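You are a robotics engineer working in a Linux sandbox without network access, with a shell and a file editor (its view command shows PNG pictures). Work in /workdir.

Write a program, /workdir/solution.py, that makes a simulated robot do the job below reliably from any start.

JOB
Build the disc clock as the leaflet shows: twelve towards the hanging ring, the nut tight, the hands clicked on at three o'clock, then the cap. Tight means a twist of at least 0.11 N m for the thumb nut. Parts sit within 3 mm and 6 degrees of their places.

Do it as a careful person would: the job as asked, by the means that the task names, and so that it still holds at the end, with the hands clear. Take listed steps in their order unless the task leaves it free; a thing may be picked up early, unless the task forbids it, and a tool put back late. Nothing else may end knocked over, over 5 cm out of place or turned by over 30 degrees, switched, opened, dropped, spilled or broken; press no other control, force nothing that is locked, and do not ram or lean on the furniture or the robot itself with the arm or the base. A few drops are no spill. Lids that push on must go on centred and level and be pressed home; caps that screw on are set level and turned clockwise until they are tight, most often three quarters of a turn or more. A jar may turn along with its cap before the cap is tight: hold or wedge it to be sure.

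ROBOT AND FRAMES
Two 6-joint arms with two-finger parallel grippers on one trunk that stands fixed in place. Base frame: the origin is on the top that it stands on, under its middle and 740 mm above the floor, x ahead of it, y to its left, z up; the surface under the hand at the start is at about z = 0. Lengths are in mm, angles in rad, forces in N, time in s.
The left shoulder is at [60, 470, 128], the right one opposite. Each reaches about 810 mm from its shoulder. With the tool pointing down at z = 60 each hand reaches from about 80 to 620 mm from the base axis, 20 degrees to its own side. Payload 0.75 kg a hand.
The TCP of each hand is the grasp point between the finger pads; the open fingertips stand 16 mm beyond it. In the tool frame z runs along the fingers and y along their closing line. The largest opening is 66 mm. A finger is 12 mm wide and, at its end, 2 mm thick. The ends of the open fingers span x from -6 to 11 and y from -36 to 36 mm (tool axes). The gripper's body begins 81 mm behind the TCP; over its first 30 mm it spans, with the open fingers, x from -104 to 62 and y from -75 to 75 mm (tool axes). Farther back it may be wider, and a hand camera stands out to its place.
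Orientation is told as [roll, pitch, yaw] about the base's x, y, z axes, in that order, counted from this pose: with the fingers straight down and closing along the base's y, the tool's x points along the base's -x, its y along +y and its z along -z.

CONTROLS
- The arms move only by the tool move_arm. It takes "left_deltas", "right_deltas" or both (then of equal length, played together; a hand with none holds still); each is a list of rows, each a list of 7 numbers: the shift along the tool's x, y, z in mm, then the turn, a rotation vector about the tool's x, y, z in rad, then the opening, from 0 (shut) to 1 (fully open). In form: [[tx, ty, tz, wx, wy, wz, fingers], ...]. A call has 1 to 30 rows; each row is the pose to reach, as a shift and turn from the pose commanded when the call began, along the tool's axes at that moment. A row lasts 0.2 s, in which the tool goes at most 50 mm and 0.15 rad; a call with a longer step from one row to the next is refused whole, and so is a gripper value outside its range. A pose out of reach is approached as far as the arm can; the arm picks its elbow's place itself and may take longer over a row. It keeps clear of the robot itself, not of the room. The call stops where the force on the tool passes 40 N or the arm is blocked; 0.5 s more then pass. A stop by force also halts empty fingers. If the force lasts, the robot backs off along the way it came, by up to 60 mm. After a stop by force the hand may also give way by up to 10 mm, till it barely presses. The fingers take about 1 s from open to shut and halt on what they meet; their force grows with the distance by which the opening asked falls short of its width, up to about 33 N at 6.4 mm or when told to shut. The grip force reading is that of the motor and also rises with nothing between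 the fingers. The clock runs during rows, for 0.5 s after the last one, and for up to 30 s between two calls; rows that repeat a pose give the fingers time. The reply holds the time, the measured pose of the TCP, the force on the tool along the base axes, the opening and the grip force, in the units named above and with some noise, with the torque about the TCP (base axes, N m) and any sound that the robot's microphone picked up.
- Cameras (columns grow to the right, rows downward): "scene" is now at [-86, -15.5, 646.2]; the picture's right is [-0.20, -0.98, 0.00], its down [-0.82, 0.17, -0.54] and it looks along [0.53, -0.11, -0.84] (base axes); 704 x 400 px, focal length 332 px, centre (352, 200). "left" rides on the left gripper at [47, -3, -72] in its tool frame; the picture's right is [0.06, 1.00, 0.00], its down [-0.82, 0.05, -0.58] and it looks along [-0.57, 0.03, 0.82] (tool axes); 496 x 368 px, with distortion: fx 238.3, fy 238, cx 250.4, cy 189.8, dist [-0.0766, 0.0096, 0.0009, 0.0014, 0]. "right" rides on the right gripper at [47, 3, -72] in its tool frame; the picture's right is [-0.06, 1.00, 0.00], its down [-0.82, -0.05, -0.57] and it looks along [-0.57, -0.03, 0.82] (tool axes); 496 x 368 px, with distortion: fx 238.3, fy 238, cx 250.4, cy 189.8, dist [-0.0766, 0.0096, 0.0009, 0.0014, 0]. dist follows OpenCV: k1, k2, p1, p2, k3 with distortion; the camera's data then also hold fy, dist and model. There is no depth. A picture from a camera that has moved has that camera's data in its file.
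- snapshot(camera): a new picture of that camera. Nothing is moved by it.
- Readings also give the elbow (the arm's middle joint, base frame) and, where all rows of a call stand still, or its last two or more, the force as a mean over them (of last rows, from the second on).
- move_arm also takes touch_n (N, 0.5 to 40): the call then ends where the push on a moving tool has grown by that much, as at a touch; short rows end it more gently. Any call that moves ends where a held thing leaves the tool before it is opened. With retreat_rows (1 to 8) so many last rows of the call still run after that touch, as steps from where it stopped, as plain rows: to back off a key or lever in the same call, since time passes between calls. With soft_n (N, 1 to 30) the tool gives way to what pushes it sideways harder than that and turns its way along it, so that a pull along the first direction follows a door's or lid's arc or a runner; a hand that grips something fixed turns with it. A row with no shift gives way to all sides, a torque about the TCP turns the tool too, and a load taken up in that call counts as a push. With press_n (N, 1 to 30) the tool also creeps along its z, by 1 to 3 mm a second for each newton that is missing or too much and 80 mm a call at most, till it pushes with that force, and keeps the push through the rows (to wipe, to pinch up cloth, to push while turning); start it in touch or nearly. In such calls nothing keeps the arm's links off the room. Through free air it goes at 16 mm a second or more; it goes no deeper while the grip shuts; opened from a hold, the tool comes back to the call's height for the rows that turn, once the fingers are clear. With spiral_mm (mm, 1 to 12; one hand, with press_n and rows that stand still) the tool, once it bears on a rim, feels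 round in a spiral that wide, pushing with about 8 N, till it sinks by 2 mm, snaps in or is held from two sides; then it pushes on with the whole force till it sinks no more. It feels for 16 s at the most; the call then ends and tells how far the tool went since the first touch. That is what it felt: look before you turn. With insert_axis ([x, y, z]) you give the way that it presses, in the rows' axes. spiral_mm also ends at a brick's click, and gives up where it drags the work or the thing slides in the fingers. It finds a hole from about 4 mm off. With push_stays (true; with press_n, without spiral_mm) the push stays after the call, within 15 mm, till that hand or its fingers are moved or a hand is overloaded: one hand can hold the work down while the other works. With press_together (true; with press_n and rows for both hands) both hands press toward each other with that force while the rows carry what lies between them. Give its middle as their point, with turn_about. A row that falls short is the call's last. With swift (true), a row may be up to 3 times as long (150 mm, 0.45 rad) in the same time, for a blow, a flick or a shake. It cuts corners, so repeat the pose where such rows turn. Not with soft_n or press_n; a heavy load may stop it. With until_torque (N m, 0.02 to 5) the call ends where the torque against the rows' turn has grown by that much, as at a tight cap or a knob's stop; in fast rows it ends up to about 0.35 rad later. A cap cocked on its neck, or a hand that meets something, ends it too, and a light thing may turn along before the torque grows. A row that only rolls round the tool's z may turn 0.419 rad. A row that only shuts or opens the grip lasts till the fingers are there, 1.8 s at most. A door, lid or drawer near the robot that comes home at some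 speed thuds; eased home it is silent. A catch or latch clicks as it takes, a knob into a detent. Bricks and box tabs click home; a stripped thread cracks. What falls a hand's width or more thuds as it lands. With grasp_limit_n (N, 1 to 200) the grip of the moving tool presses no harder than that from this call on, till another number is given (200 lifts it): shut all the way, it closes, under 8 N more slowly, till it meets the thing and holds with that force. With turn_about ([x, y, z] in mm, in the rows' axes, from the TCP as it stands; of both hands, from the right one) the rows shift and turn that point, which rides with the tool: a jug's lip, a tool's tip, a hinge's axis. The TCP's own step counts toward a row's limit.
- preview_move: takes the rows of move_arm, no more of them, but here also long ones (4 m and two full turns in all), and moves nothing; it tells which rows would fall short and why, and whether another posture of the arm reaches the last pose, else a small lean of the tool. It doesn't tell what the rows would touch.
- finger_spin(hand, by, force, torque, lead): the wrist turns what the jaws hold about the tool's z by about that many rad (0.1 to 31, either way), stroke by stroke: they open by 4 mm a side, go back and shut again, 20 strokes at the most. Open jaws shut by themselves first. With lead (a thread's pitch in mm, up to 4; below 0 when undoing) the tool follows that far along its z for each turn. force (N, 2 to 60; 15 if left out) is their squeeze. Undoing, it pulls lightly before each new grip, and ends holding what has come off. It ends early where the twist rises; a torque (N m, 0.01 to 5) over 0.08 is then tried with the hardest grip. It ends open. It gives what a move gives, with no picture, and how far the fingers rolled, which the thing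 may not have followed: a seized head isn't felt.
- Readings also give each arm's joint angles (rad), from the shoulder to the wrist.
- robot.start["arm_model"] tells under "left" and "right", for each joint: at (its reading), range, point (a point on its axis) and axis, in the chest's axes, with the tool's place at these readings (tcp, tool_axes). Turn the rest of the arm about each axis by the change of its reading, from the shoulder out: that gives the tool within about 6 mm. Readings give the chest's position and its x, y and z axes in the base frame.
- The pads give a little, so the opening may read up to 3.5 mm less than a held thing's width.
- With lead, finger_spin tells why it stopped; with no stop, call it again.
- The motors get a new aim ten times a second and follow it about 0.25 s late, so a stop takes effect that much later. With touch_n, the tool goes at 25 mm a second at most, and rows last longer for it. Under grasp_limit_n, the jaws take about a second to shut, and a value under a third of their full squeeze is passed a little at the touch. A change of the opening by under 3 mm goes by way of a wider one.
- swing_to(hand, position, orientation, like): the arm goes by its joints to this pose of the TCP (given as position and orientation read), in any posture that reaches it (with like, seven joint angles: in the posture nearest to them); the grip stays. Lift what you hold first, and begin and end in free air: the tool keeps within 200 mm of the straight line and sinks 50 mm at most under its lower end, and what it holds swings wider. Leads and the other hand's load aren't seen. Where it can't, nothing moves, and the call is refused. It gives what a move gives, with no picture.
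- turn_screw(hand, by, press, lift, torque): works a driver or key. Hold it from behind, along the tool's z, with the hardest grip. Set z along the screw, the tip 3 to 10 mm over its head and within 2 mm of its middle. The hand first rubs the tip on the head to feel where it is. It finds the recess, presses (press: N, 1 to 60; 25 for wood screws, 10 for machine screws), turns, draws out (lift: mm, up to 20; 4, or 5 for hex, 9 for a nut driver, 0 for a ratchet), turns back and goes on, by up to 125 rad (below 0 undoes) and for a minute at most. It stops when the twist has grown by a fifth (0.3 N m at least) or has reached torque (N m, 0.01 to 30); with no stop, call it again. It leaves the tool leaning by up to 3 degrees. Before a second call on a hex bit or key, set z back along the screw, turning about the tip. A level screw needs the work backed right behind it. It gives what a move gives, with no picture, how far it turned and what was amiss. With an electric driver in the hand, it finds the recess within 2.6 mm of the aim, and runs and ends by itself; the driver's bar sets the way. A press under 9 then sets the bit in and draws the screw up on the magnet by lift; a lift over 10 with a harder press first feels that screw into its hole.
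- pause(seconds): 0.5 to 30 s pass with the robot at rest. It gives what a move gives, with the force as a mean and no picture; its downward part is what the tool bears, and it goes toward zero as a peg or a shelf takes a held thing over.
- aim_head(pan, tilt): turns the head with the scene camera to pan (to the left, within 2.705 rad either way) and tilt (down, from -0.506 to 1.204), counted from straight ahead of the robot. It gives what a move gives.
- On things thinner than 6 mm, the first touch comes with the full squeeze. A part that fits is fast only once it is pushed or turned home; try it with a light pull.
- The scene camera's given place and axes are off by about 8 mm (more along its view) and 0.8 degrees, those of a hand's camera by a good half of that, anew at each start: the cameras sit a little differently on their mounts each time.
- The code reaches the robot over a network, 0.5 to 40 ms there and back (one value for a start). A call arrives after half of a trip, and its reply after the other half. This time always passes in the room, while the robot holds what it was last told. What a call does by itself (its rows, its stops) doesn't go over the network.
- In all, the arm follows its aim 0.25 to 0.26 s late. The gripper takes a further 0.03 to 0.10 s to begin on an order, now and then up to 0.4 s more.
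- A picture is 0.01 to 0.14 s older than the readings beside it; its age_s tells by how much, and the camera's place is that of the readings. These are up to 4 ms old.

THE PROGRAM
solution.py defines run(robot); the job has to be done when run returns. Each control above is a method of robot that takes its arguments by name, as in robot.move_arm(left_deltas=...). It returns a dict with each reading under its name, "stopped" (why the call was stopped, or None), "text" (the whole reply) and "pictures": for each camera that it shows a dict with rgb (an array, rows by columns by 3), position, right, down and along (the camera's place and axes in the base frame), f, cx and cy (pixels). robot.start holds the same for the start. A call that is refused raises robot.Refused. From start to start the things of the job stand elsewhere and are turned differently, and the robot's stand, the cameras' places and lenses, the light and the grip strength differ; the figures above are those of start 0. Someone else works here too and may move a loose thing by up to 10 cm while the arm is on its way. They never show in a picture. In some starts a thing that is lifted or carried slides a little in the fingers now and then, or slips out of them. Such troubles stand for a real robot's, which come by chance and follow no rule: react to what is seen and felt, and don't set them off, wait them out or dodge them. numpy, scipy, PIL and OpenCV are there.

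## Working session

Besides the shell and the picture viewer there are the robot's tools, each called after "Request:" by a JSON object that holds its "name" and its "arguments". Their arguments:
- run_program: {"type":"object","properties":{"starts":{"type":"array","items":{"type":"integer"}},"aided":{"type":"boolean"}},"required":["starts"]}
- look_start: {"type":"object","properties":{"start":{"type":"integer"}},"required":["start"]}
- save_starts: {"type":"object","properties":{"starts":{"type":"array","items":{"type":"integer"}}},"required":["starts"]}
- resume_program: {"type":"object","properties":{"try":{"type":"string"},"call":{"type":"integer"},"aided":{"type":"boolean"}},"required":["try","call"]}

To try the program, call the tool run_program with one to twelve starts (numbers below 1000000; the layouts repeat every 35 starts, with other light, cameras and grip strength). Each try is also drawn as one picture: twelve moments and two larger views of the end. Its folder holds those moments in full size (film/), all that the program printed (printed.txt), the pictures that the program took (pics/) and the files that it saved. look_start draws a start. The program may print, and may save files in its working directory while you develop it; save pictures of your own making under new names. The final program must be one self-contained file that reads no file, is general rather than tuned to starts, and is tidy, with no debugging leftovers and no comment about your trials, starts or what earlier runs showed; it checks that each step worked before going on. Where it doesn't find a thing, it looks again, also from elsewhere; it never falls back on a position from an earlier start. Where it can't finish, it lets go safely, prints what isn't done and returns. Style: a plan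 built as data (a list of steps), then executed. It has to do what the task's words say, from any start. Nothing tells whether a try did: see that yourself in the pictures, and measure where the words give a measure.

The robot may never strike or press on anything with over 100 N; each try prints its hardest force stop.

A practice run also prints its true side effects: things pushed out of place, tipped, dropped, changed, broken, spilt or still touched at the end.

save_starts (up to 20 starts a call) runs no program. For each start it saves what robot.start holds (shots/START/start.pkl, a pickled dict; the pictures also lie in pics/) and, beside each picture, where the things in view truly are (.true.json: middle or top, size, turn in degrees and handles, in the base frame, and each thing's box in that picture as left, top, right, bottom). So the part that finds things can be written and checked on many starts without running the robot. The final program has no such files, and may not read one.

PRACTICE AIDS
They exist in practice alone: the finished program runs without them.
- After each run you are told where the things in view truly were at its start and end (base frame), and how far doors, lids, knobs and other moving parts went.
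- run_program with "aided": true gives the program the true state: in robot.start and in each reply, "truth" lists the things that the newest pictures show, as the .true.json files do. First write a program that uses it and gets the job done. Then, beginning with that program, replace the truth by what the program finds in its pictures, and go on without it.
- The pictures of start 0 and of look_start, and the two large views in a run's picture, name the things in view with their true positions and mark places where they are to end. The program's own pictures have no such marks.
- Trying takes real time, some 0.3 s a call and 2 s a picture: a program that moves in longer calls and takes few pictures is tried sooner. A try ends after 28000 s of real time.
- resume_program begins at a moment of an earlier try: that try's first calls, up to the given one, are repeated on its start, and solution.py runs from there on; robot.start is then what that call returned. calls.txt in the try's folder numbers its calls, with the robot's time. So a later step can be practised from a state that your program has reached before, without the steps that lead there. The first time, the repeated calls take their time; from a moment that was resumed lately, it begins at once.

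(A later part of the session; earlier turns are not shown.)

```bash
cd /workdir && sed -n 215,285p src/b_picture.py; cat src/f_room.py src/g_scout.py
```

```text
class Wall:
    """An upright wall round a shape.

    Its edge is seen at height near where it faces the camera, else at height far; None leaves that side out.
    """

    def __init__(self, shape, near, far, quality=None, contrast=0.2, noise=0.6):
        (self.points, self.normals), self.heights = shape, np.array([far, near], float)
        self.manner = quality, contrast, noise

    def edge(self, view):
        facing = ((inverse(view)[:2, 3] - self.points) * self.normals).sum(1) > 0
        heights = self.heights[facing.astype(int)]
        use = np.isfinite(heights)
        return Edge(at_height(self.points, heights)[use], at_height(self.normals, 0)[use], *self.manner)


class Post:
    """The two flanks of a thin upright cylinder."""

    def __init__(self, radius, foot, top):
        self.radius, self.heights = radius, np.arange(foot, top, 1.0)

    def edge(self, view):
        flank = np.cross(UP, unit(inverse(view)[:3, 3] * [1, 1, 0]))
        normals = np.repeat([flank, -flank], len(self.heights), axis=0)
        points = self.radius * normals + np.tile(self.heights, 2)[:, None] * UP
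        return Edge(points, normals, None, 0.2, 0.6, tangents=np.tile(UP, (len(points), 1)))


class Shape:
    """What a thing looks like from close by: walls and posts in its own frame."""

    def __init__(self, *features):
        self.features = features

    def outline(self, view):
        return [feature.edge(view) for feature in self.features]

    def match(self, picture, eye, guesses, reach):
        """Slides the outline of each guess over the picture, by up to reach pixels across and down.

        Returns the frames so found, the best first. They are given like eye, the frame of the camera.
        """
        margin, room, found = max(reach), inverse(eye), []
        maps = np.pad(picture.edge_maps * picture.clear, ((0, 0), (margin, margin), (margin, margin)))
        for guess in guesses:
            edges = self.outline(room @ guess)
            total = np.zeros((2 * reach[1] + 1, 2 * reach[0] + 1))
            for edge in edges:
                _, pixels, across = edge.project(picture, room @ guess)
                ways = np.rint(np.arctan2(across[:, 1], across[:, 0]) / (15 * DEG)).astype(int) % 12
                for way, (column, row) in zip(ways, np.rint(pixels).astype(int) + margin - reach):
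                    total += maps[way, row:row + total.shape[0], column:column + total.shape[1]]
            row, column = np.unravel_index(total.argmax(), total.shape)
            spots = picture.pixels(placed(room, guess[:3, 3] + np.eye(3, k=-1)))
            shift = np.linalg.lstsq((spots[1:] - spots[0]).T, np.subtract([column, row], reach), rcond=1e-3)[0]
            found.append((total.max(), shifted(guess, np.r_[shift, 0])))
        return [guess for _, guess in sorted(found, key=lambda each: -each[0])]

    def fit(self, picture, eye, guesses, reach, doubt, tries=1):
        """Fits the thing's frame from the best matching guesses, with so much doubt in its shift and turn."""
        room, fits = inverse(eye), []
        for guess in self.match(picture, eye, guesses, reach)[:tries]:
            fit = Fit(picture, lambda x: {"thing": room @ nudged(guess, x)}, lambda name, view: self.outline(view),
                      np.zeros(6), np.diag(np.square(doubt)), (4, 2, 2))
            fit.frame, fit.quality = nudged(guess, fit.x), fit.hits["thing"] / max(fit.expected["thing"], 25)
            fits.append(fit)
        return max(fits, key=lambda fit: fit.quality - 0.003 * fit.surprise)


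# ---------------------------------------------------------------- the room

TABLE = (-40, -560), (480, 420)      # the lowest and the highest x and y at which things are looked for
SIDE_LIMIT = 560.0                   # how far to the left an elbow may swing
LEAFLET_FOOT, LEAFLET_HALF, LEAFLET_TOP = 96.0, 210.0, 265.0
RING = np.array([81.0, 0.0, 0.0])
HAND_POINTS = np.array([[x, side * y, z] for side in (-1, 1) for x, y, z in (
    (3, 36, 16), (5, 58, -30), (-25, 75, -81), (30, 75, -81), (62, 25, -81), (62, 25, -125),
    (-70, 40, -81), (-104, 25, -81), (-104, 25, -125))], float)


def leaflet_cue():
    """The front of the tent card: its foot and the lower parts of its two sides."""
    rise = np.arange(20, 160, 30.0)
    back = LEAFLET_FOOT * (rise / LEAFLET_TOP - 1)
    points = [(-LEAFLET_FOOT, y) for y in np.linspace(-200, 200, 14)] + [
        (x, side * LEAFLET_HALF) for side in (-1, 1) for x in back]
    normals = [(-1, 0)] * 14 + [(0, side) for side in (-1, 1) for _ in back]
    return Cue((np.array(points), np.array(normals)), np.r_[np.zeros(14), rise, rise], (5, 7), brightness, 0.12)


PROBES = {
    "plaque": Probe([Cue(square(PLAQUE_HALF, 22, 18), 12, (8, 10), purpleness, 0.12)], 4.0, np.pi / 2),
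    "board": Probe([Cue(square(BOARD_HALF, 5, 25), 6, (8, 8), warmth, 0.15)], 4.0, np.pi / 2),
    "leaflet": Probe([leaflet_cue()], 3.0),
    "ring": Probe([Cue([half[[0, 1, 2, -3, -2, -1]] for half in circle(10, 14, RING[:2])], 8, (0, 7), yellowness, 0.25)], 2.0),
}


class Room:
    """What is known of the table: where its fixtures are, what is built and what is in the way."""

    def __init__(self, link, survey):
        self.link, self.survey = link, survey
        self.head = self.leaflet = None
        self.built = []

    @property
    def plaque(self):
        return self.survey.place("plaque")

    def seat(self, part):
        """The part's frame in the finished clock."""
        return self.plaque @ level_frame(UP * part.seat, part.direction)

    def glance(self, pan=0.0, tilt=1.12):
        """A picture of the head camera, with the leaflet and what is printed on it hidden."""
        if self.head != (pan, tilt):
            self.link.call("aim_head", pan=pan, tilt=tilt)
            self.survey.loosen("scene", np.repeat([3.0, 0.3 * DEG], 3))
            self.head = pan, tilt
        picture = Picture("scene", self.link.snapshot("scene"))
        self.survey.register(picture)
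        if self.leaflet is None:
            (score, place), = PROBES["leaflet"].search(picture, ((250, -300), (560, 300)), 0, yaws=np.arange(-0.3, 0.31, 0.03))
            self.leaflet = place if score > 0.62 else None
        self.hide_leaflet(picture)
        return picture

    def hide_leaflet(self, picture):
        if self.leaflet is not None:
            along, up = np.meshgrid(np.linspace(-1, 1, 22), np.linspace(0, 1, 14))
            face = np.c_[LEAFLET_FOOT * (up.ravel() - 1), LEAFLET_HALF * along.ravel(), LEAFLET_TOP * up.ravel()]
            face = placed(inverse(picture.camera) @ self.leaflet, face)
            face = face[face[:, 2] > 0.6 * np.linalg.norm(face[:, :2], axis=1)]
            if len(face) > 2:
                picture.hide(cv2.convexHull(picture.pixels(face).astype(np.float32))[:, 0])

    def find_landmark(self, name, picture):
        """Looks for plaque or board all over the picture. Of the ways round, the nearest to the known one is taken."""
        (score, place), = PROBES[name].search(picture, TABLE, 0)
        if score > 0.6:
            before = heading(self.survey.place(name))
            self.survey.reset(name, level_frame(place[:3, 3], before + wrapped(heading(place) - before, np.pi / 2)), 15, 4 * DEG)
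        return score > 0.6

    def ring_scores(self, picture):
        return np.array([PROBES["ring"].score(picture, turned(self.plaque, k * np.pi / 2)) for k in range(4)])

    def ground(self, points):
        """The height of what lies under the points."""
        def within(name, half):
            return np.abs(placed(inverse(self.survey.place(name)), points)[..., :2]).max(-1) < half
        height = np.maximum(within("board", BOARD_HALF) * BOARD_TOP, within("plaque", PLAQUE_HALF) * PLAQUE_TOP)
        if DIAL in self.built:
            return np.where(apart(points, self.plaque[:3, 3]) < DIAL_RADIUS, DIAL_FACE, height)
        if MOVEMENT in self.built:
            return np.where(within("plaque", MOVEMENT.width / 2), MOVEMENT.seat + MOVEMENT.height, height)
        return height

    def may_lie(self, points):
        """Where a loose part can be, as against things that look like one."""
        taken = [((0, 0, 0), 60), (placed(self.plaque, RING), 13)]
        taken += [(chain.shoulder, 105) for chain in self.survey.chains.values()]
        if self.built:
            taken.append((self.plaque[:3, 3], 14 if SPACER in self.built else 30))
        if DIAL in self.built:
            taken += [(stud, 10) for stud in placed(self.seat(DIAL), STUDS)]
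        return np.all([apart(points, np.array(spot)) > radius for spot, radius in taken], axis=0)

    def resting(self, part, place):
        """The ways in which the part can lie at about this place: flat, on its stand or against the board's edge."""
        spot, yaw = place[:3, 3] * [1, 1, 0], heading(place)
        around = spot + at_height(circle(5, 8)[0], 0)
        heights = set(self.ground(around).tolist())
        if part.rest and (part is DIAL or BOARD_TOP in heights):
            heights.add(part.rest)
        ways = [level_frame(spot + height * UP, yaw) for height in heights]
        board = self.survey.place("board")
        own = placed(inverse(board), spot)
        beyond = own - np.clip(own, 5 - BOARD_HALF, BOARD_HALF - 5)
        if 0 < length(beyond) < part.radius + 8 and part is not DIAL:
            axis, tilt = np.cross(UP, board[:3, :3] @ unit(beyond)), 0.3
            for _ in range(4):
                tilt = np.arctan2(BOARD_TOP, max(length(beyond) - 7, 0) + part.radius * np.cos(tilt))
            ways += [nudged(level_frame(spot, yaw), np.r_[UP * part.radius * np.sin(angle), axis * angle])
                     for angle in tilt * np.array([0.7, 0.85, 1, 1.2])]
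        return ways

    def clearance(self, arm, joints):
        """The gap between the arm and the tall things: the head's pole, the arms' bases, the leaflet and the wall."""
        points = placed(self.survey.tool(arm.side, joints), HAND_POINTS)
        gaps = [apart(points, np.zeros(2)) - 28, apart(points, arm.chain.shoulder) - 60]
        if self.leaflet is not None:
            x, y, z = placed(inverse(self.leaflet), points).T
            front = unit([LEAFLET_TOP, LEAFLET_FOOT]) @ [-x - LEAFLET_FOOT, z]
            gaps.append(np.max([front, np.abs(y) - LEAFLET_HALF, z - LEAFLET_TOP], axis=0))
        elbow = placed(arm.chain.links(joints)[1], arm.chain.points[2] - [60, 0, 0])
        return min(np.min(gaps), SIDE_LIMIT - elbow[1])

    def strain(self, arm, goal, roll=0.0):
        """How awkward it is for the arm to stand at goal, if its wrist should be at about this roll."""
        joints = arm.posture(goal)
        if joints is None:
            return np.inf
        return 0.05 * max(0, 30 - self.clearance(arm, joints)) ** 2 + abs(joints[5] - roll) + 30 * max(0, abs(joints[5]) - 2.75)


# ---------------------------------------------------------------- looking about

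CARRY = 114.0                        # the height of the TCP at which hand and load pass over everything
PARK = {"left": tool_frame((280, 380, 220), 0), "right": tool_frame((280, -330, 220), 0)}
OPEN_SPACE = {"left": (230, 230, CARRY), "right": (230, -210, CARRY)}
HEAD_POSES = [(0.0, 1.12), (-0.45, 1.0), (0.45, 1.0), (0.0, 0.85)]


class Scout:
    """Takes the hands about the table and finds things on it."""

    def __init__(self, robot):
        link = self.link = Link(robot)
        self.survey = Survey(robot.start)
        self.room = Room(link, self.survey)
        self.arms = {side: Arm(link, self.survey, side) for side in PARK}
        self.ring_votes = np.zeros(4)
        self.first_glance, self.sought = None, set()

    def travel(self, arm, goal):
        """Up, across and down to goal, by the first way that has room enough."""
        start, end, room = arm.tool, arm.reach(goal), self.room
        towards = unit((goal - start)[:3, 3] * [1, 1, 0])
        detour = [arm.frame_at(OPEN_SPACE[arm.side], joints[5]) for joints in (arm.joints, end)]
        wanted = min(15, room.clearance(arm, arm.joints) - 2, room.clearance(arm, end) - 2)
        best = -np.inf, None
        for slant, between in ((0, []), (0, detour), (60, []), (60, detour)):
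            rise = [raised(start, min(CARRY, start[2, 3] + 16)), raised(shifted(start, slant * towards), CARRY)]
            postures = [arm.joints]
            try:
                for corner in rise * int(start[2, 3] < CARRY - 4) + between + [raised(goal, CARRY), goal]:
                    step = difference(self.survey.tool(arm.side, postures[-1]), corner)
                    if length(step[:3]) + 50 * length(step[3:]) > 1:
                        postures += arm.line(corner, 16.0 if corner is goal else 26.0, postures[-1])
                        postures.append(postures[-1])
            except Trouble:
                continue
            gap = min(room.clearance(arm, joints) for joints in postures)
            if gap > best[0]:
                best = gap, postures
            if gap >= wanted:
                break
        if best[1] is None:
            raise Trouble(f"there is no way for the {arm.side} hand to {goal[:3, 3].round()}")
        arm.follow(best[1], hold=3)

    def park(self, arm):
        if apart(arm.tool[:3, 3], PARK[arm.side][:3, 3]) > 20 or arm.tool[2, 3] < 180:
            self.travel(arm, PARK[arm.side])

    def use(self, side):
        """The arm of this side, with the other one out of its way."""
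        self.park(self.arms["left" if side == "right" else "right"])
        return self.arms[side]

    def approach(self, arm, spot, height, roll=0.0, back=0.0):
        """Goes to a comfortable place from which the hand's camera sees spot."""
        def cost(tool):
            return self.room.strain(arm, tool, roll) + abs(apart(tool[:3, 3], spot) - back) / 12

        self.travel(arm, min((arm.frame_at(spot * [1, 1, 0] + height * UP, each) @ frame((back + more, 0, 0))
                              for each in np.arange(-2.5, 2.6, 0.25) for more in (0, 25, -25, -50)), key=cost))

    def view(self, arm, spot, height, roll=0.0, back=0.0):
        self.approach(arm, spot, height, roll, back)
        return self.look(arm)

    def look(self, arm):
        """A picture of the hand's camera, placed by the landmarks."""
        picture = arm.look()
        clear = picture.clear.copy()
        if arm.load:
            outline = placed(arm.held, at_height(circle(arm.load.radius + 2, 24)[0], 0))
            picture.hide(picture.pixels(placed(inverse(self.survey.mount(arm.side)), outline)))
        if self.survey.sight_landmarks(picture):
            self.glance()
            self.survey.sight_landmarks(picture)
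        picture.clear = clear
        return picture

    def glance(self, pose=HEAD_POSES[0]):
        """A picture of the head camera. Plaque and board are found anew if they are not where they were."""
        picture = self.room.glance(*pose)
        lost = (set(LANDMARKS) - self.survey.known).union(self.survey.sight_landmarks(picture))
        if [name for name in sorted(lost) if self.room.find_landmark(name, picture)]:
            self.survey.sight_landmarks(picture)
        return picture

    def take_bearings(self):
        for arm in self.arms.values():
            arm.opening = FULL_OPENING
            self.travel(arm, PARK[arm.side])
        for pose in HEAD_POSES:
            self.first_glance = self.glance(pose)
            if self.survey.known == set(LANDMARKS) and self.room.leaflet is not None:
                break
        if self.survey.known != set(LANDMARKS):
            raise Trouble("the plaque or the parts board is not to be seen")

    def calibrate(self, side, views):
        """Shows the landmarks to a hand's camera. Each view names one, a height and a roll of the wrist."""
        arm, sightings = self.use(side), 0
        arm.opening = FULL_OPENING
        for name, height, roll in views:
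            self.approach(arm, self.survey.place(name)[:3, 3], height, roll, back=35)
            if side not in self.survey.mounted:
                self.survey.measure_fingers(Picture(side, self.link.snapshot(side), arm.width))
            picture = self.look(arm)
            sightings += name in picture.landmarks
            if "plaque" in picture.landmarks:
                self.ring_votes = np.maximum(self.ring_votes, self.room.ring_scores(picture))
        if side not in self.survey.mounted or sightings < len(views) - 1:
            raise Trouble(f"the {side} hand's camera could not be matched with the table")

    def find_ring(self):
        """Turns the plaque's frame so that its x axis points to the hanging ring."""
        arm = self.use("right")
        for k in range(5):
            second, first = np.sort(self.ring_votes)[-2:]
            if first > max(0.5, second + 0.25):
                self.survey.x[self.survey.index["plaque"][2]] += self.ring_votes.argmax() * np.pi / 2
                return
            if k < 4:
                picture = self.view(arm, placed(turned(self.room.plaque, k * np.pi / 2), RING), CARRY, back=20)
                self.ring_votes[k] = self.room.ring_scores(picture)[k]
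        raise Trouble("the hanging ring is not to be seen")

    def overviews(self, arm, part):
        """Pictures of the table, from more and more places, each with the number of spots worth a closer look."""
        if part.name not in self.sought:
            self.sought.add(part.name)
            self.survey.register(self.first_glance)
            yield self.first_glance, 1
        self.park(arm)
        yield self.glance(), 2
        board, plaque = self.survey.place("board")[:3, 3], self.room.plaque[:3, 3]
        spots = {"right": [board, plaque, board + [0, -130, 0], board + [-120, 0, 0], board + [130, -80, 0]],
                 "left": [plaque + [0, 150, 0], plaque]}[arm.side]
        for spot in spots:
            picture = self.view(arm, spot, 150, back=20)
            self.room.hide_leaflet(picture)
            yield picture, 3
        self.park(arm)
        yield from ((self.glance(pose), 3) for pose in HEAD_POSES[1:])

    def find(self, arm, part):
        """Returns the part's frame and the close picture that shows it."""
        def allowed(points):
            return (self.room.may_lie(points) | (part is DIAL)) & (apart(points, arm.chain.shoulder) < 590)

        arm.opening, refuted = FULL_OPENING, []
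        for overview, count in self.overviews(arm, part):
            for score, rough in part.probe.search(overview, TABLE, part.rest or BOARD_TOP / 2, allowed, count=count):
                spot = rough[:3, 3]
                if score > 0.5 and sum(apart(each, spot) < 12 for each in refuted) < 2:
                    picture = self.view(arm, spot, max(100, self.room.ground(spot) + 90, 60 + 1.3 * part.radius),
                                        back=part.radius // 30 * 8)
                    (score, near), = part.probe.search(picture, (spot[:2] - 30, spot[:2] + 30), spot[2], allowed)
                    place = self.locate(part, picture, self.room.resting(part, near if score > 0.4 else rough), 12)
                    if place is not None and part.probe.score(picture, place) > (0.62 if part is DIAL else 0.3):
                        return place, picture
                    refuted.append(spot)
        raise Trouble(f"the {part.name} is not to be found")

    def locate(self, part, picture, guesses, spread):
        """The part's frame in a close picture, if it lies about as in a guess, turned by up to spread degrees."""
        turns = np.arange(-spread, spread + 1, 3) * DEG if part.period else [0]
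        fit = part.shape.fit(picture, picture.camera, [turned(guess, angle) for guess in guesses for angle in turns],
                             (14, 14), [2, 2, 1.2, 0.04, 0.04, 0.05], tries=3)
        return fit.frame if fit.quality > 0.55 and part.probe.score(picture, fit.frame) > 0.1 else None

    def inspect(self, arm, part):
        """Looks at the clock from above. Returns the part's frame if it shows there, and the picture."""
        arm.opening = FULL_OPENING
        picture = self.view(arm, self.room.plaque[:3, 3], CARRY, roll=arm.joints[5], back=15)
        if "plaque" not in picture.landmarks:
            raise Trouble("the plaque does not show under the hand")
        seat = self.room.seat(part)
        guesses = [turned(seat, angle * DEG) for angle in (range(-18, 19, 3) if part.period else [0])]
        if part.radius > 30:
            fit = part.shape.fit(picture, picture.camera, guesses, (7, 7), [2, 2, 1, 0.05, 0.05, 0.05])
        else:
            guesses = [shifted(guess, lift * UP) for guess in guesses
                       for lift in np.arange(0, SPINDLE_TIP + 1 - part.seat, 1.5)]
            fit = part.shape.fit(picture, picture.camera, guesses, (2, 2), [0.7, 0.7, 1.5, 0.03, 0.03, 0.05], tries=3)
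        return (fit.frame if fit.quality > 0.45 else None), picture
```

```bash
cd /workdir && cat src/h_builder.py src/i_plan.py
```

```text
# ---------------------------------------------------------------- the work

EASY_REACH = 548.0                   # from the right shoulder to the plaque's middle
HELD_UP = 3.0                        # the force reading above which a part that is lowered has met something
NUT_STROKE = 2.35                    # the wrist rolls from minus this to plus this
CLICK_FORCES = 3, 5, 7, 10, 13
TIGHT = 0.11                         # N m
LIGHT_SQUEEZE = 16                   # N


class Builder(Scout):
    """Fetches and mounts the parts."""

    def __init__(self, robot):
        super().__init__(robot)
        self.offered = []            # the parts that were brought to the clock
        self.origin = None           # where the part in hand was taken
        self.drags = []              # the twists that were read while the wrist rolled freely
        self.doubts = []             # what could not be made sure of

    def draw_plaque_near(self):
        """Pulls the plaque by its pocket towards the right arm, if that could hardly reach it."""
        plaque, shoulder = self.room.plaque, self.arms["right"].chain.shoulder
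        way = (shoulder - plaque[:3, 3]) * [1, 1, 0]
        if length(way) < EASY_REACH + 8:
            return
        arm, shift = self.use("left"), unit(way) * min(length(way) - EASY_REACH, 44)
        start = min((level_frame(plaque[:3, 3], np.arctan2(way[1], way[0])) @ grip(15.5, side) for side in (-90, 90)),
                    key=lambda tool: self.room.strain(arm, tool))
        arm.opening = 20
        self.travel(arm, shifted(start, 15 * UP))
        for stretch in (0, length(shift) + 15, length(shift) + 8):
            arm.go(shifted(start, unit(way) * stretch), 5)
        self.survey.reset("plaque", shifted(plaque, shift), 8, 8 * DEG)
        self.let_go(arm)
        arm.opening = FULL_OPENING
        self.view(arm, self.room.plaque[:3, 3], 130, back=35)
        if apart(self.room.plaque[:3, 3], shoulder) > EASY_REACH + 25:
            raise Trouble("the plaque is too far from the right arm")

    # ------------------------------------------------------------ taking parts

    def grasp(self, part, place, grip):
        """The tool's frame for this grip. A round part that leans is taken from straight above."""
        if part.period and 3.5 * DEG < lean(place) < 15 * DEG:
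            return place @ grip
        tool = level_frame(placed(place, UP * part.height / 2) - UP * part.height / 2, heading(place)) @ grip
        if part.period or place[2, 3] > self.room.ground(place[:3, 3]) + 4:
            return tool
        tips = placed(tool, [[x, y * part.width / 2, FINGER_END] for x in (-3, 10) for y in (-1.4, -1, 1, 1.4)])
        return shifted(tool, UP * max(0, (self.room.ground(tips) + 0.3 - tips[:, 2]).max()))

    def choose_grip(self, arm, part, place, picture):
        """The grip that has room at the fingertips and suits the arm both here and at the clock."""
        room = self.room
        beside = [[x, side * (part.width / 2 + y), FINGER_END - 2]
                  for x in range(-5, 13, 2) for y in range(4, 15, 2) for side in (-1, 1)]

        def cost(grip):
            tool, end = self.grasp(part, place, grip), room.seat(part) @ grip
            total = room.strain(arm, tool) + room.strain(arm, shifted(tool, 25 * UP))
            if part.period > np.pi:
                total += room.strain(arm, end) + room.strain(arm, raised(end, CARRY))
                total += 8 * abs(np.sin(tool_yaw(grip))) * (part is not DIAL)
            if not part.period:
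                total += 150 * picture.clutter(placed(tool, beside))
                if lean(place) > 10 * DEG:
                    total += 300 * (place[:3, 2] @ tool[:3, 1] / np.sin(lean(place))) ** 2
            return total

        best = min(part.grips, key=cost)
        if cost(best) == np.inf:
            raise Trouble(f"the {part.name} is out of reach")
        return best

    def pick_up(self, arm, part, rough, picture):
        """Takes the part that the picture shows at rough, and lifts it a little."""
        grip = self.choose_grip(arm, part, rough, picture)
        arm.opening = min(part.width + 15, FULL_OPENING)
        self.travel(arm, self.grasp(part, rough, grip) @ frame((0, 0, -part.height - 12)))
        place = self.locate(part, self.look(arm), [rough] + self.room.resting(part, rough), 3)
        if place is None:
            raise Trouble(f"the {part.name} is no longer where it was seen")
        if not part.period:
            place = turned(place, heading(rough) - heading(place))
        tool = self.grasp(part, place, grip)
        arm.come_down(tool, part.height + 4)
        held = inverse(arm.tool) @ place
        held[1, 3] = (inverse(tool) @ place)[1, 3]
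        arm.grip(0)
        self.survey.loosen("board", [1, 1, 0.5 * DEG])
        if abs(arm.width + 1 - part.width) > 3.5:
            raise Trouble(f"the fingers did not get hold of the {part.name}")
        arm.load, arm.held, self.origin = part, held, place
        arm.go(tool @ frame((0, 0, -14)), 4)
        self.check_hold(arm, arm.look())

    def check_hold(self, arm, picture):
        """Finds in the picture where the load sits in the fingers now."""
        part, mount = arm.load, self.survey.mount(arm.side)
        self.check_width(arm)
        turns = np.arange(-9, 10, 3) * DEG if part.period > np.pi else [0]
        fit = part.shape.fit(picture, mount, [turned(arm.held, angle) for angle in turns], (3, 8),
                             [2, 0.8, 0.8, 0.015, 0.03, 0.05])
        if fit.quality < 0.85:
            guesses = [nudged(fit.frame, np.array([0, 0, sunk, 0, pitch * DEG, 0]))
                       for sunk in (-2, 1, 4, 7) for pitch in range(-30, 31, 6)]
            slid = part.shape.fit(picture, mount, guesses, (3, 22), [2, 0.8, 3, 0.015, 0.1, 0.05], tries=3)
            fit = slid if slid.quality > fit.quality + 0.12 else fit
        if fit.quality < 0.4:
            raise Trouble(f"the {part.name} does not show in the fingers")
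        arm.held = fit.frame
        if lean(arm.held) > (12 if part.period else 7) * DEG:
            raise Trouble(f"the {part.name} does not sit straight in the fingers")

    def check_width(self, arm):
        part = arm.load
        if arm.width < part.width - 5:
            arm.load = None
            raise Trouble(f"the {part.name} slipped out of the fingers")

    def lay_down(self, arm):
        """Puts the load on a free, flat spot near where it was taken."""
        part, room, home = arm.load, self.room, self.origin[:3, 3]
        if apart(home, room.plaque[:3, 3]) < PLAQUE_HALF:
            home = np.array(OPEN_SPACE[arm.side])
        picture = self.view(arm, home, CARRY, roll=arm.joints[5])
        self.check_width(arm)
        here, best = arm.tool, (np.inf, None)
        middle = placed(here @ arm.held, UP * part.height / 2)
        above = max(here[2, 3] - middle[2] + part.height / 2, FINGER_END) + 0.5
        disc = at_height(np.vstack([circle(radius, 16)[0] for radius in np.linspace(3, part.extent + 12, 6)]), 0)
        for shift in np.vstack([at_height(circle(distance, 12)[0], 0) for distance in (10, 35, 60, 85, 120)]):
            area = middle * [1, 1, 0] + shift + disc
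            ground = room.ground(area)
            if np.ptp(ground) == 0 and ground[0] <= BOARD_TOP and room.may_lie(area).all():
                tool = shifted(here, shift + UP * (ground[0] + above - here[2, 3]))
                cost = 200 * picture.clutter(area + ground[0] * UP) + room.strain(arm, tool) + length(shift) / 20
                best = min(best, (cost, tool), key=lambda each: each[0])
        if best[1] is None:
            raise Trouble(f"there is no free spot for the {part.name}")
        hover = part.extent * np.sin(lean(arm.held)) + 8
        self.travel(arm, shifted(best[1], (hover + 8) * UP))
        arm.come_down(best[1], hover)
        self.let_go(arm)

    def let_go(self, arm):
        """Stops pressing, opens the fingers a little and lifts them."""
        arm.load = None
        if abs(arm.push_back) > HELD_UP:
            arm.push(0)
        if arm.opening == 0:
            arm.grip(arm.width + 11)
        arm.go(shifted(arm.tool, 18 * UP), 5)

    def recover(self):
        """After trouble: lays down what is carried and lifts the hands."""
        for arm in self.arms.values():
            if arm.load:
                self.lay_down(arm)
            elif arm.tool[2, 3] < CARRY - 20:
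                self.let_go(arm)

    def clear_hands(self):
        for arm in self.arms.values():
            self.park(arm)

    # ------------------------------------------------------------ mounting parts

    def mount(self, part, finish=None):
        """Fetches the part, puts it on the clock and checks that it is there. finish is done before letting go."""
        arm = self.use(part.hand)
        place, picture = self.inspect(arm, part) if part in self.offered else (None, None)
        if not self.is_placed(part, place):
            self.pick_up(arm, part, *((place, picture) if place is not None else self.find(arm, part)))
            self.put_on(arm, part)
            if finish:
                finish(self, arm)
            self.let_go(arm)
            place, _ = self.inspect(arm, part)
        if not self.is_placed(part, place):
            raise Trouble(f"the {part.name} is not in its place")
        self.secure(arm, part)
        self.room.built.append(part)

    def is_placed(self, part, place):
        if place is None:
            return False
        off = inverse(self.room.seat(part)) @ place
        return (length(off[:2, 3]) < 5 and off[2, 3] < part.slack and lean(off) < 6 * DEG
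                and abs(heading(off)) < 5.5 * DEG)

    def put_on(self, arm, part):
        """Carries the load to the clock and lowers it into its place."""
        def goal(height, spin):
            return shifted(turned(self.room.seat(part), spin), UP * (height - part.seat)) @ inverse(arm.held)

        def strain(spin):
            return sum(self.room.strain(arm, raised(goal(part.seat, spin), height), -NUT_STROKE * (part is NUT))
                       for height in (0, CARRY))

        spin = min(np.arange(0, 2 * np.pi - 0.01, part.period or 15 * DEG), key=strain)
        for _ in range(3):
            self.travel(arm, raised(goal(part.entry + 12, spin), CARRY - 14))
            self.offered.append(part)
            picture = self.look(arm)
            self.check_hold(arm, picture)
            if "plaque" in picture.landmarks and apart(arm.tool[:3, 3], goal(0, spin)[:3, 3]) < 9:
                break
        else:
            raise Trouble("the plaque does not show under the hand")

        def posture(height):
            return arm.reach(goal(min(height, part.entry - 1), spin), above=max(height - part.entry + 1, 0))

        arm.follow(arm.line(goal(part.entry + 12, spin), 8, arm.joints), trust=0)
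        arm.land(posture(part.entry + 4), arm.held[:3, 3], 0.6, 6)
        self.survey.loosen("plaque", [2, 2, 2 * DEG])
        self.lower(arm, part, posture)
        arm.load = None

    def lower(self, arm, part, posture):
        """Goes down step by step through the postures, and wiggles where the load is held up."""
        level, snaps, wiggles = part.entry + 4, self.link.snaps, [1.5, 2.2, 3.0, 3.0]
        floor = part.seat + max(0, FINGER_END - arm.held[2, 3]) + 7 * (part is NUT)
        while level > floor - 14:
            self.check_width(arm)
            spot = placed(arm.tool, arm.held[:3, 3])
            if spot[2] < floor + (3.5 if arm.push_back > HELD_UP or self.link.snaps > snaps else 1.2):
                if not part.clicks or self.click_home(arm, snaps) or spot[2] < floor + 1.5:
                    return
            if arm.push_back < HELD_UP:
                arm.creep(posture(level - part.step) - posture(level))
                level -= part.step
            elif wiggles:
                arm.wiggle(spot - self.room.plaque[:3, 3], wiggles.pop(0))
            else:
                break
        raise Trouble(f"the {part.name} does not go on")

    def click_home(self, arm, snaps):
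        """Presses till more than so many snaps were heard, and no harder: that could lever the movement out."""
        for force in CLICK_FORCES:
            if self.link.snaps == snaps:
                arm.push(force)
        return self.link.snaps > snaps

    def secure(self, arm, part):
        """Sees to it that, by ear, all fits up to this part's hold. The movement is pressed home through the dial."""
        def missing():
            return sum(each.clicks for each in parts) - len(self.doubts) - self.link.snaps + self.link.pops

        parts = {*self.room.built, part}
        base = DIAL if DIAL in parts else part
        for top in (base, part if part.clicks else base) * 2:
            if missing() <= 0:
                return
            self.press_on(arm, top)
            if not self.is_placed(part, self.inspect(arm, part)[0]):
                raise Trouble(f"the {part.name} is not in its place")
        self.doubts += [f"a click is missing at or under the {part.name}, though it was pressed"] * missing()

    def press_on(self, arm, part):
        """Presses with the fingertips on a part of the clock, to both sides of the spindle and clear of the blades."""
        top, snaps = DIAL_FACE if part is DIAL else part.seat + part.height, self.link.snaps
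        tool = min((self.room.plaque @ grip(top, degrees) for degrees in range(45, 360, 90)),
                   key=lambda each: self.room.strain(arm, each))
        arm.opening = part.straddle
        self.travel(arm, shifted(tool, 20 * UP))
        arm.come_down(tool, 14)
        self.click_home(arm, snaps)
        self.let_go(arm)

    def seat_dial(self):
        """Sees to it that the dial lies flat round the spacer's collar, with twelve towards the ring."""
        arm = self.use(DIAL.hand)
        for _ in range(7):
            dial, _ = self.inspect(arm, DIAL)
            if dial is None:
                raise Trouble("the dial does not show on the clock")
            off = (self.room.plaque - dial)[:3, 3] * [1, 1, 0]
            if lean(dial) > 1.3 * DEG or length(off) > 1.5:
                self.shift_dial(arm, dial, off)
            elif abs(wrapped(heading(dial) - heading(self.room.plaque))) > 2.5 * DEG:
                self.turn_dial(arm, dial)
            else:
                return
            self.survey.loosen("plaque", [2, 2, 1 * DEG])
        raise Trouble("the dial does not come to lie flat and straight")

    def shift_dial(self, arm, dial, off):
        """Pushes the dial by its rim till its hole drops over the collar. On the collar it lies aslant."""
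        way = unit(off - 40 * dial[:3, 2] * [1, 1, 0])
        rim = level_frame((dial[:3, 3] - DIAL_RADIUS * way) * [1, 1, 0], np.arctan2(way[1], way[0]))
        faces = [(rim @ grip(31, degrees, np.array([-depth, 0, 0]), along), penalty) for degrees, along, depth, penalty
                 in ((180, 0, 9.2, 0), (0, 0, 2.8, 2), (90, 3.5, 4, 4), (-90, 3.5, 4, 4))]
        touch = min(faces, key=lambda face: self.room.strain(arm, face[0]) + face[1])[0]
        arm.opening = 0
        self.travel(arm, shifted(touch, -7 * way))
        arm.go(shifted(touch, (length(off) + 1.2) * way), 1.5)
        arm.go(shifted(touch, -7 * way), 4)

    def turn_dial(self, arm, dial):
        """Shuts the fingers where a stud belongs, which brings it there."""
        straight = level_frame(dial[:3, 3] * [1, 1, 0] + DIAL.seat * UP, heading(self.room.plaque))
        tool = min((straight @ grip(5, 90 * k + side, stud) for k, stud in enumerate(STUDS) for side in (0, 180)),
                   key=lambda each: self.room.strain(arm, each))
        arm.opening = DIAL.width + 12 + 2 * length(placed(dial, STUDS[0]) - placed(straight, STUDS[0]))
        self.travel(arm, shifted(tool, 20 * UP))
        arm.come_down(tool, 12)
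        arm.grip(0, LIGHT_SQUEEZE)
        self.let_go(arm)

    # ------------------------------------------------------------ the nut

    def take_nut(self, arm, roll, along, tips, squeeze):
        """Grips the nut on its thread, with the wrist at this roll and the fingertips at this height."""
        def goal():
            return arm.frame_at(self.room.plaque[:3, 3] + UP * (tips + FINGER_END), roll) @ frame((-along, 0, 0))

        self.survey.loosen("plaque", [1.5, 1.5, 2 * DEG])
        if arm.opening == 0:
            arm.push(0)
            arm.grip(NUT.width + 11)
            arm.roll(roll - arm.joints[5])
            self.drags.append(-arm.twist)
            self.look(arm)
            arm.go(goal(), 2)
        else:
            arm.opening = NUT.width + 15
            self.travel(arm, shifted(goal(), 22 * UP))
            self.look(arm)
            arm.come_down(goal(), 14)
        arm.grip(0, squeeze)
        if abs(arm.width + 1 - NUT.width) > 2.5:
            raise Trouble("the fingers did not get hold of the nut")

    def turn_nut(self, arm):
        """One stroke, pressing so that the plaque stays put. Tells whether the nut resisted."""
        arm.push(4)
        return bool(arm.roll(NUT_STROKE - arm.joints[5], 0.25, until_torque=0.06))

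    def twist_nut(self, arm):
        """Turns on in small steps. Tells whether the nut has borne well over the twist that counts as tight."""
        drag, twists = np.mean(self.drags + [0.05] * 2), []
        arm.push(6)
        for _ in range(20):
            arm.roll(0.045)
            twists.append(arm.twist - drag)
            if sum(twists[-3:]) / 3 > 1.7 * TIGHT or sum(twists[-7:]) / 7 > 1.25 * TIGHT:
                return True
        return False

    def tighten_nut(self):
        """Runs the nut down with a light grip, which does not lever the movement out, and ends with the hardest."""
        arm = self.use(NUT.hand)
        for _ in range(14):
            self.take_nut(arm, -NUT_STROKE, 1.5, 44.0, LIGHT_SQUEEZE)
            if self.turn_nut(arm):
                self.let_go(arm)
                self.secure(arm, NUT)
                self.take_nut(arm, -0.5, 3.5, 42.5, FULL_SQUEEZE)
                if self.twist_nut(arm):
                    self.let_go(arm)
                    self.secure(arm, NUT)
                    return
        raise Trouble("the nut does not get tight")

    def check_dial(self):
        if not self.is_placed(DIAL, self.inspect(self.use(NUT.hand), DIAL)[0]):
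            raise Trouble("the dial has turned with the nut")


# ---------------------------------------------------------------- the plan

ATTEMPTS = 6
LEFT_VIEWS = [("plaque", 170, 0), ("plaque", 120, 1.5), ("plaque", 120, -1.5)]
RIGHT_VIEWS = [("board", 190, 0), ("board", 130, 1.5), ("plaque", 120, 1.2), ("plaque", 120, -1.2)]
PLAN = [
    ("find the plaque and the parts board", Builder.take_bearings, ()),
    ("calibrate the left arm", Builder.calibrate, ("left", LEFT_VIEWS)),
    ("bring the plaque within reach", Builder.draw_plaque_near, ()),
    ("calibrate the right arm", Builder.calibrate, ("right", RIGHT_VIEWS)),
    ("find the hanging ring", Builder.find_ring, ()),
    ("press the movement into the plaque", Builder.mount, (MOVEMENT,)),
    ("put the spacer on", Builder.mount, (SPACER,)),
    ("lay the dial on, twelve towards the ring", Builder.mount, (DIAL,)),
    ("centre the dial on the spacer", Builder.seat_dial, ()),
    ("put the washer on", Builder.mount, (WASHER,)),
    ("start the nut on its thread", Builder.mount, (NUT, Builder.turn_nut)),
    ("screw the nut tight", Builder.tighten_nut, ()),
    ("check that the dial has stayed straight", Builder.check_dial, ()),
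    ("click the hour hand on at three", Builder.mount, (HOUR_HAND,)),
    ("click the minute hand on at twelve", Builder.mount, (MINUTE_HAND,)),
    ("press the cap on", Builder.mount, (CAP,)),
    ("take the hands clear", Builder.clear_hands, ()),
]


def perform(builder, action, arguments):
    """Does a step, and begins it anew after trouble. Returns the last trouble if it does not work out."""
    trouble = None
    for _ in range(ATTEMPTS):
        try:
            if trouble:
                builder.recover()
            action(builder, *arguments)
            return None
        except Trouble as error:
            trouble = error
    return trouble


def run(robot):
    builder = Builder(robot)
    for number, (_, action, arguments) in enumerate(PLAN):
        trouble = perform(builder, action, arguments)
        if trouble:
            perform(builder, Builder.recover, ())
            perform(builder, Builder.clear_hands, ())
            print(f"Gave up: {trouble}.")
            print("Not done: " + "; ".join(name for name, *_ in PLAN[number:-1]) + ".")
            return
    print("; ".join(["The clock is built"] + builder.doubts) + ".")
```

```bash
cd /workdir && cat devrun.py th.py build.py lg.py; ls runs | tail -20; nproc; free -g
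```

```text
"""dev wrapper: logs calls, pictures and fits; saves the state before each step"""
import pickle,time,traceback,functools,copy,numpy as np,cv2
import lib
from lib import *
from dbg import tframe,truthplace
np.set_printoptions(precision=1,suppress=True,linewidth=200)
NAMES={'movement':'clock movement','spacer':'rubber spacer','dial':'painted dial','washer':'brass washer','nut':'thumb nut','hour hand':'hour hand','minute hand':'minute hand','cap':'centre cap'}
PARTS={p.name:p for p in (MOVEMENT,SPACER,DIAL,WASHER,NUT,HOUR_HAND,MINUTE_HAND,CAP)}
G=dict(troubles=[],depth=0,pics=[],spy=None,log=None)
def log(*a): G['log'].write(f"{G['spy'].n:4d} "+' '*G['depth']+' '.join(str(x) for x in a)+'\n'); G['log'].flush()
def fr(f): return 'None' if f is None else f"{f[:3,3]} y{heading(f)/DEG:.1f} t{lean(f)/DEG:.1f}"
def tr(n):
    t=G['spy'].T.get(NAMES.get(n,n)); return '' if t is None else f"<{tframe(t)[:3,3]} y{heading(tframe(t))/DEG:.0f} t{t['tilt']}>"
class Spy:
    def __init__(s,robot):
        s.r=robot; s.start=robot.start; s.Refused=robot.Refused; s.T={}; s.calls=[]; s.n=0; s.note(robot.start)
    def note(s,r):
        for t in r.get('truth',[]): s.T[t['name']]=t
    def __getattr__(s,k):
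        f=getattr(s.r,k)
        def g(**a):
            r=f(**a); s.n+=1
            if k=='snapshot': s.note(r)
            s.calls.append((s.n,k,a,{q:v for q,v in r.items() if q not in('pictures','truth')}))
            for l in r['text'].split('\n'):
                if l.startswith(('heard','stopped')) or 'short' in l: log('!!',l[:150])
            return r
        return g
def wrap(cls,name,fmt=None,enter=None):
    f=getattr(cls,name)
    @functools.wraps(f)
    def g(self,*a,**k):
        if enter: log(name,'>',enter(self,*a,**k))
        G['depth']+=1
        try: r=f(self,*a,**k)
        finally: G['depth']-=1
        if fmt: log(name,fmt(self,r,*a,**k))
        return r
    setattr(cls,name,g)
def e6(arm,goal): d=difference(goal,arm.tool); return f"{d[:3]} {d[3:]/DEG}"
def keep(p):
    if not any(p is q for q in G['pics'][-3:]): p.n=G['spy'].n; p.fits=[]; p.truth=dict(G['spy'].T); G['pics'].append(p)
def reg(s,r,p,*a): keep(p)
_r=Survey.register
def _reg(s,p,*a): _r(s,p,*a); (keep(p) if not hasattr(p,'n') else 0); p.mount=None if p.name=='scene' else s.mount(p.name)
Survey.register=_reg
def _sl(s,r,p): p.plaque=s.place('plaque'); p.board=s.place('board'); return f"#{p.n} {p.name} {p.landmarks} {'MISSING '+str(r) if r else ''} pl {fr(p.plaque)} {tr('clock plaque')}"
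wrap(Survey,'sight_landmarks',_sl)
wrap(Survey,'measure_fingers',lambda s,r,p:f"{s.mounted} {s.x[s.index[p.name]][8:11]}")
def _fit(s,r,p,eye,g,*a,**k):
    if hasattr(p,'fits'): p.fits.append((np.vstack([e.found for _,e in r.edges]),r.frame,r.quality))
    return f"#{getattr(p,'n',0)} {fr(r.frame)} q{r.quality:.2f} s{r.surprise:.0f}"
wrap(Shape,'fit',_fit)
wrap(Probe,'search',lambda s,r,p,*a,**k:f"#{p.n} "+' '.join(f"{a:.2f}{f[:2,3].round()}" for a,f in r))
wrap(Scout,'travel',lambda s,r,arm,g:f"{arm.side} {g[:3,3]} J5 {arm.joints[5]:.2f} err {difference(g,arm.tool)[:3]} clr {s.room.clearance(arm,arm.joints):.0f} w{arm.width}")
wrap(Scout,'locate',lambda s,r,part,p,*a:f"{part.name} {fr(r)} {tr(part.name)}"+('' if r is None else f" probe {part.probe.score(p,r):.2f}"))
wrap(Builder,'check_hold',lambda s,r,arm,p:f"{fr(arm.held)} w{arm.width}",lambda s,arm,p:f"was {fr(arm.held)} truth-in-tool {placed(inverse(arm.tool),tframe(G['spy'].T[NAMES[arm.load.name]])[:3,3]) if NAMES[arm.load.name] in G['spy'].T else ''} {tr(arm.load.name)}")
wrap(Scout,'inspect',lambda s,r,arm,part:f"{part.name} {fr(None if r[0] is None else inverse(s.room.seat(part))@r[0])} {tr(part.name)} {tr('clock plaque')}")
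for n in ('pick_up','put_on','lower','press_on'): wrap(Builder,n,None,lambda s,arm,part,*a:part.name)
wrap(Builder,'lay_down',None,lambda s,arm:arm.load.name)
for n in ('shift_dial','turn_dial','twist_nut'): wrap(Builder,n,None,lambda s,*a:'')
_ti=Trouble.__init__
def _tinit(s,*a):
    _ti(s,*a); import sys
    if sys._getframe(1).f_code.co_name!='reach' or sys._getframe(3).f_code.co_name!='travel': log('TROUBLE',*a); G['troubles'].append(f"{G['spy'].n}:{a[0]}")
Trouble.__init__=_tinit
def st(arm):
    t=arm.tool; pl=arm.survey.place('plaque')[:3,3]
    if arm.load: where=f"part {placed(t,arm.held[:3,3])-pl}"
    else: p=placed(t,[0,0,16]); where=f"tip {p-pl if apart(p,pl)<30 else p}"
    return f"{where} F{arm.push_back:.1f} T{arm.twist:.2f} w{arm.width}"
wrap(Arm,'land',lambda s,r,end,pt,*a:f"{placed(s.tool,pt)-placed(s.survey.tool(s.side,end),pt)} {st(s)}")
wrap(Arm,'go',lambda s,r,g,*a,**k:f"err {difference(g,s.tool)[:3]} {st(s)}")
wrap(Arm,'come_down',lambda s,r,g,*a,**k:f"err {difference(g,s.tool)[:3]} {st(s)}")
for n in ('push','wiggle','grip'): wrap(Arm,n,lambda s,r,a,*b,**k:f"{np.round(a,1)} {b if b else ''} {st(s)}")
wrap(Arm,'roll',lambda s,r,a,*b,**k:f"{a:.2f} {st(s)} J5 {s.joints[5]:.3f} lag {(s.aim[5]-s.joints[5])/DEG:.2f}")
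_c=Arm.creep
def _creep(s,*a,**k):
    r=_c(s,*a,**k)
    import sys
    if sys._getframe(1).f_code.co_name=='lower': log('step',st(s))
    return r
Arm.creep=_creep
def save_state(b,k):
    P=lambda v:[p.name for p in v]
    arms={s:{q:(v.name if q=='load' and v else v) for q,v in a.__dict__.items() if q not in('link','survey','chain')} for s,a in b.arms.items()}
    room={q:v for q,v in b.room.__dict__.items() if q not in('link','survey','built')}
    rest={q:v for q,v in b.__dict__.items() if q not in('survey','room','arms','link','offered','clicked')}
    pickle.dump(dict(S=b.survey,arms=arms,room=room,built=P(b.room.built),offered=P(b.offered),fits=b.link.snaps-b.link.pops,rest=rest,n=G['spy'].n,T=G['spy'].T),open(f'step{k}.pkl','wb'))
def load_state(spy,path):
    d=pickle.load(open(path,'rb')); b=Builder.__new__(Builder); b.survey=d['S']; b.__dict__.update(d['rest']); b.link=Link(spy)
    P=lambda k:[PARTS[n] for n in d.get(k,[])]
    b.room=Room(b.link,b.survey); b.room.__dict__.update(d['room']); b.room.built=P('built'); b.offered=P('offered'); b.link.snaps=d.get('fits',len(P('clicked'))); b.arms={}
    for q in ('drags','doubts'): b.__dict__.setdefault(q,[])
    for s,v in d['arms'].items():
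        a=Arm.__new__(Arm); a.load=a.held=None; a.push_back=0; a.lead=np.zeros(6); a.__dict__.update(v); a.load=PARTS.get(a.load); a.link,a.survey,a.chain=b.link,b.survey,b.survey.chains[s]; b.arms[s]=a
    if 'sought' not in b.__dict__: b.sought=set(PARTS); b.origin=None; b.survey.mounted={'left','right'}
    spy.n=d['n']; spy.T.update(d['T']); return b
def dump():
    out=[]
    for p in G['pics']:
        q=copy.copy(p); q.__dict__.pop('edge_maps',None); q.rgb=p.rgb.astype('u1'); out.append(q)
    pickle.dump((out,G['spy'].calls),open('log.pkl','wb'))
def main(robot,first=0,last=99,state=None,extra=None):
    spy=G['spy']=Spy(robot); G['log']=open('log.txt','w'); t0=time.time()
    b=Builder(spy) if state is None else load_state(spy,f'/workdir/runs/{state}/step{first}.pkl')
    marks=[]
    try:
        for k,(name,action,args) in enumerate(lib.PLAN):
            if first<=k<=last:
                save_state(b,k); log('=====',k,name); marks.append(f'{k}@{spy.n}')
                t=lib.perform(b,action,args)
                if t: raise t
        save_state(b,last+1); marks.append(f'end@{spy.n}')
        if extra: extra(b)
        print('OK',' '.join(marks),b.doubts,'snaps',b.link.snaps,'pops',b.link.pops)
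    except Exception as e:
        log(traceback.format_exc()); print('FAIL',repr(e),' '.join(marks),spy.n)
    finally: dump(); print(G['troubles'][:12],'real',round(time.time()-t0),'cpu',round(time.process_time()))
import re,glob,pickle,sys,numpy as np,devrun,lib
from lib import *
from devrun import PARTS,fr
from holds import collect
devrun.log=lambda *a:None
lib.Shape.fit=lib.Shape.fit.__wrapped__
items=collect(sys.argv[1]); only=sys.argv[2:] 
for run,n,name,p in items:
    if only and name not in only: continue
    part=PARTS[name]; L=[l for l in open(f'runs/{run}/log.txt')]
    i=[k for k,l in enumerate(L) if l[:4].strip()==str(n) and 'check_hold >' in l][0]
    first='put_on' not in [m[1] for l in L[:i] for m in [re.search(r'(pick_up|put_on) >',l)] if m][-1]
    m=re.search(r'was \[(.*?)\] y(\S+) t(\S+) truth-in-tool \[(.*?)\].* t(\d+)>',L[i])
    if first: held=frame(np.array(m[1].split(),float),turn(UP*float(m[2])*DEG)@np.diag([1.,-1,-1]))
    turns=np.arange(-9,10,3)*DEG if part.period>np.pi else [0]
    fit=part.shape.fit(p,p.mount,[turned(held,a) for a in turns],(3,8),[1.2,0.5,1.0,.015,.03,.05] if first else [.6,.3,1.5,.015,.03,.05])
    guesses=[nudged(fit.frame,np.array([0,0,s,0,pi*DEG,0])) for s in (-2,1,4,7) for pi in range(-30,31,6)]
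    slid=part.shape.fit(p,p.mount,guesses,(3,22),[2,.8,3,.015,.1,.05],tries=3)
    print(run[4:],n,name[:6],'1st' if first else '2nd','was',held[:3,3],'->',fit.frame[:3,3],f't{lean(fit.frame)/DEG:.1f} q{fit.quality:.2f} s{fit.surprise:.0f} | slid',slid.frame[:3,3],f't{lean(slid.frame)/DEG:.0f} q{slid.quality:.2f} | true z',m[4].split()[2],'t',m[5])
    held=fit.frame
import glob,sys
parts=sorted(glob.glob('/workdir/src/*.py'))
text=''.join(open(p).read() for p in parts)
open('/workdir/lib.py','w').write(text)
if 'final' in sys.argv: open('/workdir/solution.py','w').write(text)
import sys,re
run,a,b=sys.argv[1],int(sys.argv[2]),int(sys.argv[3]); drop=sys.argv[4] if len(sys.argv)>4 else 'zzzz'; w=int(sys.argv[5]) if len(sys.argv)>5 else 150
steps=[]
def flush():
    global steps
    if steps: print('   steps',' '.join(steps)); steps=[]
for l in open(f'/workdir/runs/{run}/log.txt'):
    try: n=int(l[:4])
    except ValueError: n=a
    if a<=n<=b and not re.search(drop,l):
        m=re.search(r'step part \[(.*?)\] F(\S+)',l)
        if m: x=m[1].split(); steps.append(f"({x[0]},{x[1]},{x[2]} F{m[2]})"); continue
        flush(); l=re.sub(r' +',' ',l.strip()).replace('[ ','[').replace(' ]',']').replace('sight_landmarks','lm').replace("'",''); print(l[:w])
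flush()
020_start8
021_start8
022_start1
022_start26
022_start8
023_start1
024_start1
025_start1
025_start26
025_start8
026_start8
027_start8
028_start8
029_start8
030_start1
030_start18
030_start23
030_start26
030_start31
030_start4
2
               total        used        free      shared  buff/cache   available
Mem:               3           0           3           0           0           3
Swap:              0           0           0
```

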